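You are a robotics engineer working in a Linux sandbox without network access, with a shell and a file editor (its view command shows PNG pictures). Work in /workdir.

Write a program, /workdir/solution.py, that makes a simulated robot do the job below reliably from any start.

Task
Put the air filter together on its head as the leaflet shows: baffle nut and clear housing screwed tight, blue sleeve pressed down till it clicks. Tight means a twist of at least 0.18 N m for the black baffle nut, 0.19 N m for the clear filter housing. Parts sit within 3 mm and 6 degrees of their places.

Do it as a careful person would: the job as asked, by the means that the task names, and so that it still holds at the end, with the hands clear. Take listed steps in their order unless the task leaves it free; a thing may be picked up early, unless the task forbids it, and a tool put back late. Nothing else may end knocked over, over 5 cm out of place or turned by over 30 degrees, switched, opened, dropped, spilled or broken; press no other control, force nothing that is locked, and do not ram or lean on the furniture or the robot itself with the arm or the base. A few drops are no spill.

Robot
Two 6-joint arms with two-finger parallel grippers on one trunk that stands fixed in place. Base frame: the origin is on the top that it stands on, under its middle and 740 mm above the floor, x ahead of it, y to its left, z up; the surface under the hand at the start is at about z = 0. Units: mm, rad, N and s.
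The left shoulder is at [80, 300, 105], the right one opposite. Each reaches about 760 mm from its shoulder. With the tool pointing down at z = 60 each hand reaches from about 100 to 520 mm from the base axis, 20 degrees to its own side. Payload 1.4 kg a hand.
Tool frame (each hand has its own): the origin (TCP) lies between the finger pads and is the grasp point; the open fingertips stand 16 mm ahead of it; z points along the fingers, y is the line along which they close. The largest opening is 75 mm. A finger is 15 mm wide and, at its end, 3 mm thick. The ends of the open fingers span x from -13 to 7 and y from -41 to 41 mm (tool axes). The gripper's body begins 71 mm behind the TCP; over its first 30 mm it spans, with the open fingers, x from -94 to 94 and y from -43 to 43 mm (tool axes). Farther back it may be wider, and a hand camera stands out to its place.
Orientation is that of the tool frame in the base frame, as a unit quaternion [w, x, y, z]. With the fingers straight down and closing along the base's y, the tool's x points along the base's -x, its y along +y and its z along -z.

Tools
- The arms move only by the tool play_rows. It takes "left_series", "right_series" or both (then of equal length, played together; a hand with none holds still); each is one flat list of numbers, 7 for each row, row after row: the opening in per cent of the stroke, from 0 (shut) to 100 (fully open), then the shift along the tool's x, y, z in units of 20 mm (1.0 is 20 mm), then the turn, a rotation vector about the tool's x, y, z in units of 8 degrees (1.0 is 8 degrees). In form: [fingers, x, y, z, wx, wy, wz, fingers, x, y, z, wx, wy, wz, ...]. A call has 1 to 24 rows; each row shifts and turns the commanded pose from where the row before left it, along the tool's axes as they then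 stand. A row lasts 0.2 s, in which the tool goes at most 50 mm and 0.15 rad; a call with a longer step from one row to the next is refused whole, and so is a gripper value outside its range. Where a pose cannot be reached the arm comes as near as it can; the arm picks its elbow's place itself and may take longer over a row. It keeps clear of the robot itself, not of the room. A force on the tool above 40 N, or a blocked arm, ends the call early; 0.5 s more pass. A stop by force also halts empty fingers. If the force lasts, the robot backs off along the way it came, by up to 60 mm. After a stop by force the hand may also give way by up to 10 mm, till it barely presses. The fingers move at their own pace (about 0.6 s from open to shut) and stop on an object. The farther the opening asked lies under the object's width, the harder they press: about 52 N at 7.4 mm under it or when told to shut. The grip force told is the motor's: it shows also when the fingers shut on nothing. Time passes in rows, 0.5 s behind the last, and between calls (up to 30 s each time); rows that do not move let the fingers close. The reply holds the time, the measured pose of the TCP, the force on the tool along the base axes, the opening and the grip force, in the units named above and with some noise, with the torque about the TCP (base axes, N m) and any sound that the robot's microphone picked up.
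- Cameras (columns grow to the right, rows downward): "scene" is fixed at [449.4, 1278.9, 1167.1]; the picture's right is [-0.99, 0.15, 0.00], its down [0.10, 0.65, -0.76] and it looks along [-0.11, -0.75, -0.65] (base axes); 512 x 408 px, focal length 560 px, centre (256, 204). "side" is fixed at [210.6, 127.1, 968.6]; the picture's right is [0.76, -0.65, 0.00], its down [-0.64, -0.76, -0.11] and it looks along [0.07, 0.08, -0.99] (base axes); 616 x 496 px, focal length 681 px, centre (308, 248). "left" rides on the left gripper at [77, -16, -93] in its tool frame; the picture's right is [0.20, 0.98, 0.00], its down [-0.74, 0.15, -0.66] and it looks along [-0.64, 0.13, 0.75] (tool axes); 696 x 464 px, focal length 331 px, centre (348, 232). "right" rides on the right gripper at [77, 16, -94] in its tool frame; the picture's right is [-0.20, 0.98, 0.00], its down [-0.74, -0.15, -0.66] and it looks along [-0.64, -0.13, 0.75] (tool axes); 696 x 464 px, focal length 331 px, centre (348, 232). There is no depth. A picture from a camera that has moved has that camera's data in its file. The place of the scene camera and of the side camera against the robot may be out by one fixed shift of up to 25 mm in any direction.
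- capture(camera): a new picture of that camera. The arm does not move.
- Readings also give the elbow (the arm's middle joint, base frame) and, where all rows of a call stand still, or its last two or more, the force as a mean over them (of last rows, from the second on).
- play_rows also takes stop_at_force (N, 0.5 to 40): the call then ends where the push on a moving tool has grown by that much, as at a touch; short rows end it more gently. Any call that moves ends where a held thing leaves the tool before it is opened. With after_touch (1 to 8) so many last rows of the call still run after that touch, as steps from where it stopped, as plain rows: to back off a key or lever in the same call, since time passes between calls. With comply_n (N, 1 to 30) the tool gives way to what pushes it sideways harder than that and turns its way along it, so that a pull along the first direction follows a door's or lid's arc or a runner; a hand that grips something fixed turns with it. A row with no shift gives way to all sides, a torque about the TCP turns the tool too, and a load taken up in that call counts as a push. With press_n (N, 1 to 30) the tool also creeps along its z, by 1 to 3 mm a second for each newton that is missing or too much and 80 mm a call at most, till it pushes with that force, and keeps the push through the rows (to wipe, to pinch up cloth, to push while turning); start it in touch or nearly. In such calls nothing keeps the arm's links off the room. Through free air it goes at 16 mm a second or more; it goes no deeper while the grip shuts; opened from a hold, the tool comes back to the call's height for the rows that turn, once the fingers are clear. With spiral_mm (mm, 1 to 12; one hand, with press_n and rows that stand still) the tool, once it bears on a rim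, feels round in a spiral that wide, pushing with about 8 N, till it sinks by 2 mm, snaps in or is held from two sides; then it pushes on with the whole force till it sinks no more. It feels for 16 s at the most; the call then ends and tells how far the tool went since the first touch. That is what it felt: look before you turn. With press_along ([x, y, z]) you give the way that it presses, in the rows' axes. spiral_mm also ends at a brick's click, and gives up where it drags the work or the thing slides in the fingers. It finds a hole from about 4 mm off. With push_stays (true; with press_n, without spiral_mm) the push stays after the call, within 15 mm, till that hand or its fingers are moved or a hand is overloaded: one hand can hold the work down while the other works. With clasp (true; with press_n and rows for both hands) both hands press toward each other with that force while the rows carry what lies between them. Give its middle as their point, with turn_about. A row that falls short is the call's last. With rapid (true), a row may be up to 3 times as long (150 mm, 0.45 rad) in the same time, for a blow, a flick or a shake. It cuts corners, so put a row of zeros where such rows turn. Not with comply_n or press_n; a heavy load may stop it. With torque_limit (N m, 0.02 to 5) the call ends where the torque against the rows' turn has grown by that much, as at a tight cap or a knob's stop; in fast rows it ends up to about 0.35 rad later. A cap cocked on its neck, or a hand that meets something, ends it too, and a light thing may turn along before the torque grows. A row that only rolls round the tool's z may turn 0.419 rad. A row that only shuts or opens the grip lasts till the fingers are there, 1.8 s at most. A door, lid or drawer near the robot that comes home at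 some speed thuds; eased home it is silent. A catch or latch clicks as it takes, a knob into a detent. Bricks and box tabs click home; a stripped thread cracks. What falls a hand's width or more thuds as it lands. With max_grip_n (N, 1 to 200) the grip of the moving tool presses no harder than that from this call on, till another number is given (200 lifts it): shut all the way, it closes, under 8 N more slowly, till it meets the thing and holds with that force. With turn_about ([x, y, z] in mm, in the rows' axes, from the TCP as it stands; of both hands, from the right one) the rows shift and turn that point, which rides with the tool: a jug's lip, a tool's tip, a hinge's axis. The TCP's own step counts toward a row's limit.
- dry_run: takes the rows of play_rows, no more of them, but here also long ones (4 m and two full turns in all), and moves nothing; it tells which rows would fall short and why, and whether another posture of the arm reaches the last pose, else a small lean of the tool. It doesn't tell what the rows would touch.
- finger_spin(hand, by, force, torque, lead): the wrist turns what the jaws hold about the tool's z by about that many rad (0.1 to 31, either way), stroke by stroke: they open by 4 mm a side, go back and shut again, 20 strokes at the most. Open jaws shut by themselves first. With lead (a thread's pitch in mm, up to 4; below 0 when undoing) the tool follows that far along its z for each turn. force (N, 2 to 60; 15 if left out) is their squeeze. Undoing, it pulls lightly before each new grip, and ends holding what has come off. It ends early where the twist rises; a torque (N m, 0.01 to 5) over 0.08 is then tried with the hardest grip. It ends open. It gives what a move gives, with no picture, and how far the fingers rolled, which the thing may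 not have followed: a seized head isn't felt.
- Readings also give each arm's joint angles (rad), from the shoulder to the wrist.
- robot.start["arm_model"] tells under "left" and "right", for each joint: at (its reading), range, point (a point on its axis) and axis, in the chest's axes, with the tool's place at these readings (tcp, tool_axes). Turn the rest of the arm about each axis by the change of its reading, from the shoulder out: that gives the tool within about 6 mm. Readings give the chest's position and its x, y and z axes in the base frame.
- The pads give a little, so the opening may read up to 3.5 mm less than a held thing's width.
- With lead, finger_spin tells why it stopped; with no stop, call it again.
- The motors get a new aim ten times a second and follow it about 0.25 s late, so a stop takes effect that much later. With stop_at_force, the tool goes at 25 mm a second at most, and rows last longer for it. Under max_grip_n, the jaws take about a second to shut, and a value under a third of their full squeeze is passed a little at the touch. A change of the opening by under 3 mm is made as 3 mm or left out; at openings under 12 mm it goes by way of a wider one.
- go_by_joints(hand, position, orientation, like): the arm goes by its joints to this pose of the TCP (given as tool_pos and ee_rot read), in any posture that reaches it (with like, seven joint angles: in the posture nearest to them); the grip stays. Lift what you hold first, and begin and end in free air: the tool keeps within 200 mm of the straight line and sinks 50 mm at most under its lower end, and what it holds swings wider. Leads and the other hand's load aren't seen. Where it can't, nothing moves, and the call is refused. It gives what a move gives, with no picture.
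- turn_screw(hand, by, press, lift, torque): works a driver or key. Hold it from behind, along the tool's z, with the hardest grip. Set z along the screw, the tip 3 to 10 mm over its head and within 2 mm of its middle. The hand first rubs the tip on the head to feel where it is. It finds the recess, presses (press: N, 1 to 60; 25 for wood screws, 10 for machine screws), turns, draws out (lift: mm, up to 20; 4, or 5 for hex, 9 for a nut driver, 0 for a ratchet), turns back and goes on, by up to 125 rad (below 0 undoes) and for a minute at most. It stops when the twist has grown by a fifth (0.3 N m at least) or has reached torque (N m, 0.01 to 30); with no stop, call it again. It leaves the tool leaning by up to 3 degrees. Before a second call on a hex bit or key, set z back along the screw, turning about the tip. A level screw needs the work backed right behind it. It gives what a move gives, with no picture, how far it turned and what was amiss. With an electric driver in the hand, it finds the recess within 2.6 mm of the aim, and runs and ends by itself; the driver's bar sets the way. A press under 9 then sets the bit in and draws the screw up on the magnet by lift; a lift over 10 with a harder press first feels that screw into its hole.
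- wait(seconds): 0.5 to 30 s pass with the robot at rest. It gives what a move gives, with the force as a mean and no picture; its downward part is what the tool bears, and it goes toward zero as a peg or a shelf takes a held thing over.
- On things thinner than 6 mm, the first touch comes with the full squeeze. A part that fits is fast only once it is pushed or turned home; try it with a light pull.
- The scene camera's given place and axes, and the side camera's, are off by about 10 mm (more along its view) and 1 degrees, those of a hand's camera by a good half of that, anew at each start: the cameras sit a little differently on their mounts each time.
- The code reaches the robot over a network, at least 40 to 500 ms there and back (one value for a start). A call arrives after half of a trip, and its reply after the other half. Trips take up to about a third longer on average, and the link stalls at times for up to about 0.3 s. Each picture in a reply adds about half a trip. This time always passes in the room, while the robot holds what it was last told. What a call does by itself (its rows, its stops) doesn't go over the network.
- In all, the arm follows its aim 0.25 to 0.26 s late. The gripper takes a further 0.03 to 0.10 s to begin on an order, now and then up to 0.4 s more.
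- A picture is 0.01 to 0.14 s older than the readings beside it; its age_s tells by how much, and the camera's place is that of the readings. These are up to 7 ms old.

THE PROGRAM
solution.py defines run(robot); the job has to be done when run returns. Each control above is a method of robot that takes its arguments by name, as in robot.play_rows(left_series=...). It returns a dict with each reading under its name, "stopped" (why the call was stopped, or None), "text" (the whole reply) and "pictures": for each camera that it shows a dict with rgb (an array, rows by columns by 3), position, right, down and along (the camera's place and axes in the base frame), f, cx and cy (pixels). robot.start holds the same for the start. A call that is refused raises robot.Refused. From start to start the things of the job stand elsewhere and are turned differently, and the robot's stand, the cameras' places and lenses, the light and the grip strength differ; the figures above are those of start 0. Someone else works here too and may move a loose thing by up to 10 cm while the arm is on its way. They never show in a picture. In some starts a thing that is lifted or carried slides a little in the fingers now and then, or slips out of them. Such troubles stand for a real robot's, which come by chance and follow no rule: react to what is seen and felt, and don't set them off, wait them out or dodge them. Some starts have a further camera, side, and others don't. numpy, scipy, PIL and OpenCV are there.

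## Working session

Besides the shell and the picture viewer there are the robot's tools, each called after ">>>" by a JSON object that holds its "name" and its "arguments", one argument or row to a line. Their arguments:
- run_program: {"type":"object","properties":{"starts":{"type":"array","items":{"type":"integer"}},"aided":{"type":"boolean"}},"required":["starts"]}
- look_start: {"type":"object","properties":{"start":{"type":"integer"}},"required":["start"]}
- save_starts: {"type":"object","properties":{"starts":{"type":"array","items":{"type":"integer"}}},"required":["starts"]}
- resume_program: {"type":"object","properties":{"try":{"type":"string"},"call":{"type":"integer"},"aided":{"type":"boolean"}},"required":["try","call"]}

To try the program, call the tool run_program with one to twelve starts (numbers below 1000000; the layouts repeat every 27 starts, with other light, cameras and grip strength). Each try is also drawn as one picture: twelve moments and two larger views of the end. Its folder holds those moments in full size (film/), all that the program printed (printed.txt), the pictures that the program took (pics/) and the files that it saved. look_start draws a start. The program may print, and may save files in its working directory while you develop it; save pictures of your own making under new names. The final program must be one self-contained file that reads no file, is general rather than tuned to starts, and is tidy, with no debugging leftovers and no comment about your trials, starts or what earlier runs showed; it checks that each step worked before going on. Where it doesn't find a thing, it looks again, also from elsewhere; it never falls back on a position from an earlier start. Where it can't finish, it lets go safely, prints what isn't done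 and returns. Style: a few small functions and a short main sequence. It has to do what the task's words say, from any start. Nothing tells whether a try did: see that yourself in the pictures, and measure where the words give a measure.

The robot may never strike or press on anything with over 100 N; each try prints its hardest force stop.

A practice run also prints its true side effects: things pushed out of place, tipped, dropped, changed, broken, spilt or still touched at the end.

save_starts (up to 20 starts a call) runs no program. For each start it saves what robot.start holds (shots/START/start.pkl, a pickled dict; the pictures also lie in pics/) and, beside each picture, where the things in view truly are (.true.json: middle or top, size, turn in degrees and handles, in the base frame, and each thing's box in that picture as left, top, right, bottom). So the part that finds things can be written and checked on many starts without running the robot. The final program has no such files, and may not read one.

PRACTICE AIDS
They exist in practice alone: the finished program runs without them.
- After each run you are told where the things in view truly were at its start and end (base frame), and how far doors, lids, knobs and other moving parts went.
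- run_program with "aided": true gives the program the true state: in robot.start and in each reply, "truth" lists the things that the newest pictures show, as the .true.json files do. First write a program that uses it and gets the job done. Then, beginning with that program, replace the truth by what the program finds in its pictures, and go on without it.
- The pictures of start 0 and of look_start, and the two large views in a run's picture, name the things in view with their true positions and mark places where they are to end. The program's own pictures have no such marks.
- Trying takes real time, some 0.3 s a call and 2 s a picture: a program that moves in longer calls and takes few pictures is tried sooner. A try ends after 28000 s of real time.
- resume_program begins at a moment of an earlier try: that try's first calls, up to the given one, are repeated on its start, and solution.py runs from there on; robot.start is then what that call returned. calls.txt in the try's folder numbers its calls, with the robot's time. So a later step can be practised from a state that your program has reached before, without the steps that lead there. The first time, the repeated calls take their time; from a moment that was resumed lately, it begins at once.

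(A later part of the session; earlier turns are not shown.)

```bash
cd /workdir; grep -v "fit#" runs/011_start9/log.txt | cut -c1-260 | sed -n '12,200p'; ls runs/011_start9/fits | tr '\n' ' '
```

```text
t=20.5 l play_r5  [265.2  30.  348.6] z [-0.02 -0.68 -0.73] F [1.9, 0.5, 2.1] M [0.03, 0.02, -0.06] op 0.0 33.8  {"left joints allow a turn about the tool's z of": [0.524, 0.0]}
  measure filter head share 0.86 [ 0.09  0.08  5.04  0.37  4.57 -0.01] chi 3
  measure filter head share 0.85 [ 4.72 -0.41  0.62  0.24 -0.13  0.21] chi 2
  measure filter head share 0.75 [-5.24 -0.52  0.54 -0.11  0.17 -0.11] chi 2
travel left [0.28 0.04 1.61 1.32 1.48 1.57] 2 short 0
t=26.5 l play_r7  [348.6 154.7 178.2] z [ 0.14 -0.14 -0.98] F [2.4, -0.7, 1.6] M [-0.05, 0.1, 0.03] op 0.0 32.7  {"left joints allow a turn about the tool's z of": [3.84, -0.349]}
  measure filter head share 0.79 [-0.86  3.47 -1.91  0.65  1.01 -0.17] chi 3
travel left [0.35 0.15 1.45 1.37 1.48 0.17] 2 short 0
t=30.2 l play_r13  [340.  176.6 173.3] z [ 0.12 -0.14 -0.98] F [-3.2, 1.4, -2.7] M [0.04, -0.02, 0.04] op 0.0 33.1  {"left joints allow a turn about the tool's z of": [2.269, -1.92]}
  measure filter head share 0.84 [-3.35 -0.21 -0.    0.06  0.4  -0.43] chi 2
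travel left [ 0.62 -0.14  1.83  1.18  1.7  -1.56] 2 short 0
t=34.8 l play_r18  [337.1 178.1 172.6] z [ 0.28 -0.06 -0.96] F [3.0, -1.8, 2.9] M [0.01, 0.09, 0.02] op 0.0 33.1  {"left joints allow a turn about the tool's z of": [0.349, -3.84]}
  measure filter head share 0.78 [-0.27  0.35 -1.39  0.14  0.05 -0.36] chi 2
survey swirl ring 0.85
  measure swirl ring share 0.83 [-1.09 -1.46  0.08 -0.02 -0.   -0.  ] chi 0
   at [319.07 253.29   5.  ]
survey filter element 0.81
  measure filter element share 0.79 [ 1.1   7.87  0.74 -0.11 -0.03 -0.02] chi 0
   at [316.74  37.67  16.  ]
survey baffle nut 0.76
  measure baffle nut share 0.80 [-1.76  0.64 -0.31  0.04  0.03  0.01] chi 0
   at [462.22  99.13   6.  ]
survey filter housing 0.68
  measure filter housing share 0.70 [ 0.22  1.76  2.24 -0.53  0.02  0.03] chi 0
   at [218.06 145.15  23.  ]
survey guard sleeve 0.48
  measure guard sleeve share 0.89 [-0.32 -0.44  1.73 -0.04 -0.3  -0.1 ] chi 1
   at [410.31 311.43  31.  ]
leaflet [563. -42.  -0.] head [380.16 157.59  44.96] offsets [ 0.   -0.77  0.9  -5.45  1.18  1.66]
t=40.4 l play_r1 {'max_grip_n': 200} [337.8 179.4 172.7] z [ 0.29 -0.06 -0.96] F [1.3, -0.8, 1.1] M [0.0, 0.04, 0.0] op 50.3 0.1  {"left joints allow a turn about the tool's z of": [0.349, -3.84]}
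travel left [ 0.19 -0.02  1.91  1.13  1.54 -0.23] 2 short 0
t=44.2 l play_r16  [310.6 258.3 105.7] z [ 0.12 -0.05 -0.99] F [1.2, -1.9, 1.9] M [0.04, 0.03, -0.06] op 50.3 0.1  {"left joints allow a turn about the tool's z of": [1.92, -2.443]}
hover swirl ring 0.42
  measure swirl ring share 0.63 [ 3.7  -1.02  0.11 -0.01 -0.03  0.  ] chi 0
   off by [-6.4   1.54  0.  ]
t=45.9 l play_r4  [309.  256.2  48.2] z [ 0.12 -0.05 -0.99] F [0.7, 0.1, 2.5] M [0.07, 0.03, -0.04] op 50.3 0.1  {"left joints allow a turn about the tool's z of": [1.92, -2.443]}
  measure swirl ring share 0.65 [-2.67 -0.47 -0.17 -0.04  0.14  0.  ] chi 1
t=47.1 l play_r2  [309.7 255.3  26. ] z [ 0.11 -0.05 -0.99] F [0.6, 0.2, 1.9] M [0.01, -0.01, -0.08] op 50.3 0.0  {"left joints allow a turn about the tool's z of": [1.92, -2.443]}
  measure swirl ring share 0.62 [-0.9  -0.16 -0.42  0.03  0.14  0.  ] chi 0
   at [310.62 254.31   5.  ]
t=48.1 l play_r1  [310.9 254.4  18.3] z [ 0.11 -0.05 -0.99] F [0.4, 1.9, 2.0] M [0.0, 0.02, -0.05] op 50.3 0.0  {"left joints allow a turn about the tool's z of": [1.92, -2.443]}
t=48.9 l play_r1  [310.8 254.   18.4] z [ 0.11 -0.05 -0.99] F [-0.3, 0.9, 0.9] M [0.02, -0.01, -0.06] op 50.3 0.0  {"left joints allow a turn about the tool's z of": [1.92, -2.443]}
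t=49.8 l play_r1  [310.7 254.1  18.7] z [ 0.11 -0.05 -0.99] F [-1.3, 0.3, -0.9] M [-0.02, -0.06, -0.01] op 50.3 0.1  {"left joints allow a turn about the tool's z of": [1.92, -2.443]}
t=51.2 l play_r1 {'max_grip_n': 40} [310.7 253.7  19. ] z [ 0.11 -0.05 -0.99] F [-0.1, -0.4, 0.3] M [0.01, -0.03, 0.0] op 31.5 38.2  {"left joints allow a turn about the tool's z of": [1.92, -2.443]}
t=52.0 l play_r1  [311.5 254.   27.8] z [ 0.11 -0.05 -0.99] F [-0.7, -0.2, -1.9] M [-0.01, -0.09, 0.02] op 31.5 38.6  {"left joints allow a turn about the tool's z of": [1.92, -2.443]}
t=53.4 l play_r4  [299.6 257.  102.2] z [ 0.12 -0.05 -0.99] F [-0.7, -0.6, -2.0] M [-0.02, 0.0, 0.03] op 31.5 38.3  {"left joints allow a turn about the tool's z of": [1.92, -2.443]}
  measure swirl ring share 0.69 [ 0.25 -0.35 -0.43  0.03  0.54 -0.01] chi 0
travel left [ 0.42  0.35  1.33  1.32  1.56 -0.05] 4 short 0
t=55.5 l play_r6  [380.  157.2 144.1] z [ 0.12 -0.06 -0.99] F [-4.7, 2.6, -2.8] M [0.01, -0.01, -0.07] op 31.5 38.3  {"left joints allow a turn about the tool's z of": [2.094, -2.269]}
  measure swirl ring share 0.75 [ 0.14 -0.08 -0.15 -0.02  0.03 -0.  ] chi 0
  measure filter head share 0.73 [ 0.23 -0.21 -0.18 -0.07  0.14 -0.08] chi 1
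align miss [ 0.05 -0.88 12.87  0.13 -0.11 -0.44]
t=56.7 l play_r1  [380.6 158.  132.4] z [ 0.13 -0.06 -0.99] F [5.6, -1.1, 5.9] M [0.02, 0.02, -0.07] op 31.5 38.5  {"left joints allow a turn about the tool's z of": [2.094, -2.269]}
t=57.5 l play_r1  [380.9 158.1 131.8] z [ 0.12 -0.06 -0.99] F [-3.5, 1.7, 4.2] M [0.0, -0.1, -0.08] op 31.5 37.9  {"left joints allow a turn about the tool's z of": [2.094, -2.269]}
t=58.3 l play_r1  [380.8 158.4 132. ] z [ 0.12 -0.06 -0.99] F [4.1, -1.5, 6.9] M [0.05, -0.04, -0.06] op 31.5 38.4  {"left joints allow a turn about the tool's z of": [2.094, -2.269]}
  measure swirl ring share 0.69 [ 0.16  0.05 -0.19 -0.03  0.03 -0.  ] chi 0
  measure filter head share 0.75 [ 1.24  1.2  -0.35  0.06  0.1   0.14] chi 4
align miss [ 0.99 -0.74  0.86 -0.01 -0.22 -0.08]
t=59.4 l play_r1  [380.9 157.8 131.9] z [ 0.13 -0.07 -0.99] F [3.7, -2.1, 8.9] M [0.03, -0.07, -0.01] op 31.5 37.9  {"left joints allow a turn about the tool's z of": [2.094, -2.269]}
t=60.2 l play_r1  [381.  157.8 131.8] z [ 0.13 -0.07 -0.99] F [0.4, -0.4, 7.8] M [-0.07, -0.08, 0.03] op 31.5 38.3  {"left joints allow a turn about the tool's z of": [1.92, -2.269]}
t=61.0 l play_r1  [381.  157.8 131.8] z [ 0.13 -0.07 -0.99] F [-0.3, -0.2, 8.1] M [-0.04, -0.11, 0.0] op 31.5 38.5  {"left joints allow a turn about the tool's z of": [1.92, -2.269]}
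  measure swirl ring share 0.74 [ 0.13  0.07 -0.16 -0.02  0.    0.  ] chi 0
  measure filter head share 0.78 [ 0.54  0.11 -0.41 -0.02  0.01  0.02] chi 1
align miss [ 1.11 -0.88  0.58 -0.14 -0.35  0.02]
t=62.2 l play_r1  [381.3 158.1 131.9] z [ 0.12 -0.07 -0.99] F [-2.4, 0.0, 6.9] M [0.01, -0.16, 0.03] op 31.5 38.9  {"left joints allow a turn about the tool's z of": [1.92, -2.269]}
t=63.0 l play_r1  [380.8 158.  131.8] z [ 0.13 -0.07 -0.99] F [3.6, -1.5, 11.6] M [-0.1, -0.04, 0.01] op 31.5 38.2  {"left joints allow a turn about the tool's z of": [1.92, -2.269]}
t=63.8 l play_r1  [380.9 158.7 131.7] z [ 0.13 -0.07 -0.99] F [3.0, -1.1, 12.6] M [-0.07, -0.06, 0.07] op 31.5 37.9  {"left joints allow a turn about the tool's z of": [1.92, -2.269]}
t=64.6 l play_r1  [382.4 157.2 126.9] z [ 0.14 -0.07 -0.99] F [-0.7, 0.2, 17.4] M [-0.15, -0.19, -0.07] op 31.5 38.9  {"left joints allow a turn about the tool's z of": [1.92, -2.269]}
t=65.5 l play_r1  [382.9 157.9 123.6] z [ 0.13 -0.06 -0.99] F [3.3, -2.1, 22.0] M [-0.15, -0.17, 0.03] op 31.5 37.8  {"left joints allow a turn about the tool's z of": [1.92, -2.269]}
t=66.3 l play_r1  [380.1 159.4 119.8] z [ 0.12 -0.06 -0.99] F [1.1, -2.2, 12.4] M [-0.06, -0.3, -0.03] op 31.5 38.1  {"left joints allow a turn about the tool's z of": [1.92, -2.269]}
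  measure swirl ring share 0.30 [-0.09 -0.2  -0.07  0.   -0.02 -0.  ] chi 1
  measure filter head share 0.78 [ 0.76  1.93 -0.72  0.25 -0.06  0.12] chi 2
align miss [ 0.58 -0.5  -1.98 -0.22 -0.09 -0.  ]
t=67.4 l play_r1  [380.4 157.7 120.3] z [ 0.12 -0.06 -0.99] F [-1.2, 0.2, 10.0] M [-0.19, -0.3, 0.0] op 31.5 37.9  {"left joints allow a turn about the tool's z of": [1.92, -2.269]}
t=68.2 l play_r1  [380.8 158.7 120.7] z [ 0.12 -0.06 -0.99] F [-2.1, -0.2, 6.7] M [-0.12, -0.29, -0.01] op 31.5 38.2  {"left joints allow a turn about the tool's z of": [1.92, -2.269]}
t=69.1 l play_r1  [380.6 158.5 121. ] z [ 0.11 -0.06 -0.99] F [-3.2, 0.5, 2.2] M [-0.14, -0.2, -0.02] op 31.5 38.0  {"left joints allow a turn about the tool's z of": [1.92, -2.269]}
  measure swirl ring share 0.30 [-0.04 -0.09 -0.05  0.   -0.02 -0.  ] chi 0
  measure filter head share 0.76 [ 0.44  0.58  0.18  0.04 -0.07 -0.01] chi 1
align miss [ 0.7  -0.66 -1.66 -0.18  0.51  0.02]
t=70.2 l play_r1  [380.7 158.6 121.2] z [ 0.13 -0.07 -0.99] F [5.7, -2.8, 4.2] M [-0.07, -0.06, -0.03] op 31.5 38.2  {"left joints allow a turn about the tool's z of": [1.92, -2.269]}
t=71.0 l play_r1  [380.7 158.7 122.3] z [ 0.12 -0.06 -0.99] F [-2.5, 0.2, -2.4] M [-0.07, -0.03, 0.0] op 31.5 37.7  {"left joints allow a turn about the tool's z of": [1.92, -2.269]}
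t=71.8 l play_r1  [380.7 159.1 122.2] z [ 0.12 -0.06 -0.99] F [3.7, -2.1, 1.9] M [-0.04, -0.01, 0.04] op 31.5 37.8  {"left joints allow a turn about the tool's z of": [1.92, -2.269]}
  measure swirl ring share 0.31 [-0.03 -0.16 -0.07  0.   -0.02 -0.  ] chi 0
  measure filter head share 0.77 [ 0.52  0.81  0.36  0.04 -0.09 -0.02] chi 1
align miss [ 0.82 -0.16 -0.64  0.04 -0.11 -0.06]
t=73.0 l play_r1  [381.2 159.  122.5] z [ 0.12 -0.07 -0.99] F [4.1, -4.0, 0.8] M [-0.01, 0.01, -0.02] op 31.5 37.6  {"left joints allow a turn about the tool's z of": [1.92, -2.269]}
t=73.8 l play_r1  [381.3 159.5 122.8] z [ 0.12 -0.06 -0.99] F [-1.4, -0.7, -1.3] M [-0.1, -0.03, 0.04] op 31.5 37.7  {"left joints allow a turn about the tool's z of": [1.92, -2.269]}
t=74.6 l play_r1  [381.  158.8 122.7] z [ 0.12 -0.06 -0.99] F [4.4, -1.7, 0.9] M [-0.04, 0.01, -0.01] op 31.5 37.0  {"left joints allow a turn about the tool's z of": [1.92, -2.269]}
t=91.8 l play_r2 {'press_n': 10, 'spiral_mm': 4, 'press_along': [0.14, -0.0, 0.99]} [381.1 159.5 118.3] z [ 0.12 -0.09 -0.99] F [-2.5, -1.1, 11.8] M [-0.3, -0.36, 0.0] op 31.5 37.7  {"left joints allow a turn about the tool's z of": [1.92, -2.269], 'the left t
   TEXT left joints allow a turn about the tool's z of: [1.92, -2.269] | the left tool went since the first touch: [-1.1, -0.3, -2.7]
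held at [ 0.41 -0.55 98.88]
  measure swirl ring share 0.30 [ 0.02  0.01 -0.06  0.   -0.03 -0.  ] chi 0
  measure filter head share 0.77 [ 1.45 -0.25 -0.95 -0.   -0.15 -0.01] chi 3
held at [-0.63 -0.27 99.72]
t=93.1 l play_r1 {'max_grip_n': 200} [381.9 167.2 115. ] z [ 0.12 -0.05 -0.99] F [-1.0, -0.2, 1.3] M [-0.09, 0.02, 0.04] op 50.4 0.1  {"left joints allow a turn about the tool's z of": [1.92, -2.269]}
t=94.5 l play_r4  [382.8 167.9 164. ] z [ 0.12 -0.04 -0.99] F [-6.2, 2.1, -3.5] M [-0.04, 0.0, 0.02] op 50.4 0.0  {'left hand out of reach, approached as far as the arm can': 'row 4 (row 4: joint 4 at its end (1 is at the shoulder); short by 4.0 mm and 0.0 rad
  measure filter head share 0.79 [ 0.83 -0.8   0.1  -0.14 -0.06  0.04] chi 0
t=95.8 l play_r1 {'max_grip_n': 200} [382.2 168.1 164.1] z [ 0.12 -0.04 -0.99] F [-3.2, 1.0, -2.4] M [-0.03, -0.01, -0.01] op 43.4 0.1  {"left joints allow a turn about the tool's z of": [1.92, -2.269]}
travel left [ 0.79  0.19  1.66  1.02  1.56 -0.04] 4 short 0
t=97.5 l play_r5  [302.   57.7 109.5] z [ 0.18 -0.18 -0.97] F [2.7, -1.2, 2.5] M [0.04, 0.08, -0.03] op 43.4 0.1  {"left joints allow a turn about the tool's z of": [2.094, -2.269]}
hover filter element 0.68
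  measure filter element share 0.79 [-2.23  1.98 -0.83  0.1   0.08 -0.  ] chi 0
   off by [-3.22 -0.69  0.  ]
t=99.3 l play_r4  [307.2  46.   54.8] z [ 0.18 -0.2  -0.96] F [-0.4, 0.9, 2.4] M [0.07, -0.01, 0.0] op 43.4 0.0  {"left joints allow a turn about the tool's z of": [2.094, -2.094]}
t=100.1 l play_r1  [307.5  43.6  53.5] z [ 0.17 -0.19 -0.97] F [-3.2, 2.6, -0.4] M [0.0, -0.08, -0.02] op 43.4 0.0  {"left joints allow a turn about the tool's z of": [2.094, -2.094]}
t=100.9 l play_r1  [306.   43.6  53.1] z [ 0.17 -0.19 -0.97] F [2.9, -1.4, 0.5] M [0.02, 0.0, -0.04] op 43.4 0.1  {"left joints allow a turn about the tool's z of": [2.094, -2.094]}
  measure filter element share 0.73 [-2.23  0.18 -1.78  0.17  0.31 -0.04] chi 2
t=102.2 l play_r2  [307.1  40.2  36.9] z [ 0.18 -0.2  -0.96] F [0.6, 0.0, 2.0] M [0.06, 0.03, -0.09] op 43.4 0.0  {"left joints allow a turn about the tool's z of": [2.094, -2.094]}
t=103.0 l play_r1  [309.4  39.9  33.5] z [ 0.17 -0.19 -0.97] F [-3.5, 3.2, 0.2] M [0.06, -0.01, 0.04] op 43.4 0.1  {"left joints allow a turn about the tool's z of": [2.094, -2.094]}
t=103.8 l play_r1  [309.7  40.2  34. ] z [ 0.17 -0.19 -0.97] F [2.8, -1.9, 0.5] M [-0.02, 0.01, 0.01] op 43.4 0.0  {"left joints allow a turn about the tool's z of": [2.094, -2.094]}
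  measure filter element share 0.68 [ 0.14  1.34 -1.6   0.24  0.12  0.03] chi 3
   at [313.12  36.78  16.  ]
t=104.9 l play_r1  [310.8  38.4  29.9] z [ 0.17 -0.19 -0.97] F [-1.6, 0.8, -0.4] M [0.02, 0.0, 0.02] op 43.4 0.0  {"left joints allow a turn about the tool's z of": [2.094, -2.094]}
t=105.7 l play_r1  [312.5  38.7  27.5] z [ 0.18 -0.2  -0.96] F [-0.8, -0.4, 2.4] M [0.03, 0.07, 0.06] op 43.4 0.0  {"left joints allow a turn about the tool's z of": [2.094, -2.094]}
t=106.5 l play_r1  [311.6  39.1  27.1] z [ 0.17 -0.19 -0.97] F [0.0, -1.2, 1.1] M [0.04, 0.04, 0.0] op 43.4 0.0  {"left joints allow a turn about the tool's z of": [2.094, -2.269]}
t=108.6 l play_r1 {'max_grip_n': 40} [312.   39.2  26.8] z [ 0.17 -0.2  -0.97] F [0.3, 0.2, -0.1] M [-0.01, 0.0, -0.01] op 24.4 34.2  {"left joints allow a turn about the tool's z of": [2.094, -2.269]}
t=109.5 l play_r1  [312.2  39.7  34.6] z [ 0.17 -0.19 -0.97] F [-0.4, -0.5, -2.4] M [0.0, -0.07, 0.05] op 24.4 34.7  {"left joints allow a turn about the tool's z of": [2.094, -2.269]}
t=110.8 l play_r4  [296.8  55.5 107.6] z [ 0.18 -0.2  -0.96] F [0.1, -1.7, -1.0] M [-0.02, -0.04, 0.04] op 4.5 0.1 stopped in row 4 (left hand): the held thing left the tool; the commanded pose is now the measured one {"left joints allow a turn about the tool'
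   TEXT left joints allow a turn about the tool's z of: [2.094, -2.269] | stopped in row 4 (left hand): the held thing left the tool; the commanded pose is now the measured one
  measure filter element share 0.06 [ 0.04 -0.11  0.04  0.04  0.01 -0.  ] chi 0
travel left [ 0.41  0.22  1.48  1.18  1.56 -0.05] 4 short 0
t=113.0 l play_r5  [378.3 159.3 148. ] z [ 0.24 -0.12 -0.96] F [3.6, -1.2, 2.1] M [0.0, 0.02, 0.05] op 0.0 26.9  {"left joints allow a turn about the tool's z of": [2.094, -2.269]}
  measure filter element share 0.12 [ 0.15  0.49  0.47 -0.25  0.23  0.01] chi 1
  measure filter head share 0.76 [-0.56  0.11  0.24  0.04  0.02 -0.24] chi 1
align miss [ 0.66 -0.07  9.   -0.06 -0.28  0.61]
t=114.2 l play_r1  [377.4 160.6 138.6] z [ 0.23 -0.12 -0.97] F [4.4, -2.1, 2.1] M [0.03, 0.03, 0.03] op 0.0 27.0  {"left joints allow a turn about the tool's z of": [1.92, -2.269]}
t=115.0 l play_r1  [378.4 159.6 138.8] z [ 0.23 -0.12 -0.97] F [-2.7, 1.6, -1.3] M [0.0, 0.02, 0.04] op 0.0 26.6  {"left joints allow a turn about the tool's z of": [1.92, -2.269]}
  measure filter element share 0.18 [-0.11 -0.62 -0.5   0.14  0.03 -0.01] chi 1
  measure filter head share 0.78 [-0.44 -0.25  0.17 -0.03  0.   -0.08] chi 0
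align miss [ 0.16  0.34 -0.16  0.11  0.12  0.05]
t=116.1 l play_r1  [379.6 159.7 130.3] z [ 0.24 -0.12 -0.96] F [-1.2, 0.8, -0.6] M [0.07, 0.06, 0.02] op 0.0 26.9  {"left joints allow a turn about the tool's z of": [1.92, -2.269]}
t=117.0 l play_r1  [378.9 160.3 129.3] z [ 0.24 -0.12 -0.96] F [3.9, -2.6, 1.3] M [0.02, 0.04, 0.04] op 0.0 27.0  {"left joints allow a turn about the tool's z of": [1.92, -2.269]}
t=117.8 l play_r1  [378.9 158.9 130.2] z [ 0.24 -0.12 -0.96] F [-4.1, 1.5, -2.9] M [0.0, -0.05, -0.04] op 0.0 26.4  {"left joints allow a turn about the tool's z of": [1.92, -2.269]}
  measure filter element share 0.14 [-0.28  0.37 -0.17 -0.06 -0.16  0.  ] chi 0
  measure filter head share 0.74 [ 0.03  0.27  0.04  0.06 -0.12 -0.04] chi 0
align miss [ 1.31 -0.44  0.43  0.03 -0.26 -0.19]
t=118.9 l play_r1  [378.8 158.8 130.1] z [ 0.24 -0.12 -0.96] F [2.3, -0.6, 0.6] M [0.01, 0.0, -0.02] op 0.0 27.0  {"left joints allow a turn about the tool's z of": [1.92, -2.269]}
t=119.7 l play_r1  [378.9 159.5 130.4] z [ 0.23 -0.12 -0.96] F [-0.1, -0.2, -0.6] M [0.05, -0.03, 0.01] op 0.0 26.4  {"left joints allow a turn about the tool's z of": [2.094, -2.269]}
t=120.5 l play_r1  [377.9 159.6 128.9] z [ 0.23 -0.12 -0.97] F [2.4, -1.5, 1.2] M [0.04, 0.01, -0.02] op 0.0 27.0  {"left joints allow a turn about the tool's z of": [2.094, -2.269]}
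  measure filter element share 0.13 [ 0.53 -0.09  0.55 -0.04  0.13 -0.  ] chi 0
  measure filter head share 0.75 [ 0.21  0.15  0.21 -0.03 -0.09  0.02] chi 0
align miss [-0.15 -0.42 -1.1  -0.15  0.19 -0.02]
t=138.3 l play_r2 {'press_n': 10, 'spiral_mm': 4, 'press_along': [0.26, 0.0, 0.97]} [377.5 160.6 124.1] z [ 0.22 -0.13 -0.97] F [-3.3, 2.0, 7.2] M [-0.09, -0.14, 0.02] op 0.0 26.5  {"left joints allow a turn about the tool's z of": [1.92, -2.269], 'the left to
   TEXT left joints allow a turn about the tool's z of: [1.92, -2.269] | the left tool went since the first touch: [0.2, 0.2, 0.0]
held at [-0.22  1.17 97.27]
  measure filter element share 0.13 [-1.27 -0.09 -1.34 -0.12  0.05  0.  ] chi 2
  measure filter head share 0.74 [ 0.73  1.   -0.75  0.2  -0.08  0.02] chi 3
held at [-0.69  0.56 97.91]
t=139.6 l play_r1 {'max_grip_n': 200} [380.3 159.9 121.9] z [ 0.22 -0.13 -0.97] F [1.0, 0.1, 2.0] M [-0.01, 0.05, -0.01] op 42.6 0.0  {"left joints allow a turn about the tool's z of": [1.92, -2.269]}
t=141.0 l play_r4  [381.6 160.7 175.1] z [ 0.23 -0.12 -0.96] F [-3.1, 0.9, -3.5] M [-0.03, -0.05, 0.05] op 42.6 0.1  {"left joints allow a turn about the tool's z of": [1.92, -2.269]}
  measure filter head share 0.69 [ 1.31 -0.29  0.21 -0.1  -0.05  0.06] chi 1
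000_head.jpg 001_head.jpg 002_head.jpg 003_head.jpg 004_head.jpg 005_head.jpg 006_ring.jpg 007_element.jpg 008_nut.jpg 009_housing.jpg 010_sleeve.jpg 011_ring.jpg 012_ring.jpg 013_ring.jpg 014_ring.jpg 015_ring.jpg 016_head.jpg 017_ring.jpg 018_head.jpg 019_ring.jpg 020_head.jpg 021_ring.jpg 022_head.jpg 023_ring.jpg 024_head.jpg 025_ring.jpg 026_head.jpg 027_ring.jpg 028_head.jpg 029_head.jpg 030_element.jpg 031_element.jpg 032_element.jpg 033_element.jpg 034_element.jpg 035_head.jpg 036_element.jpg 037_head.jpg 038_element.jpg 039_head.jpg 040_element.jpg 041_head.jpg 042_element.jpg 043_head.jpg 044_head.jpg 
```

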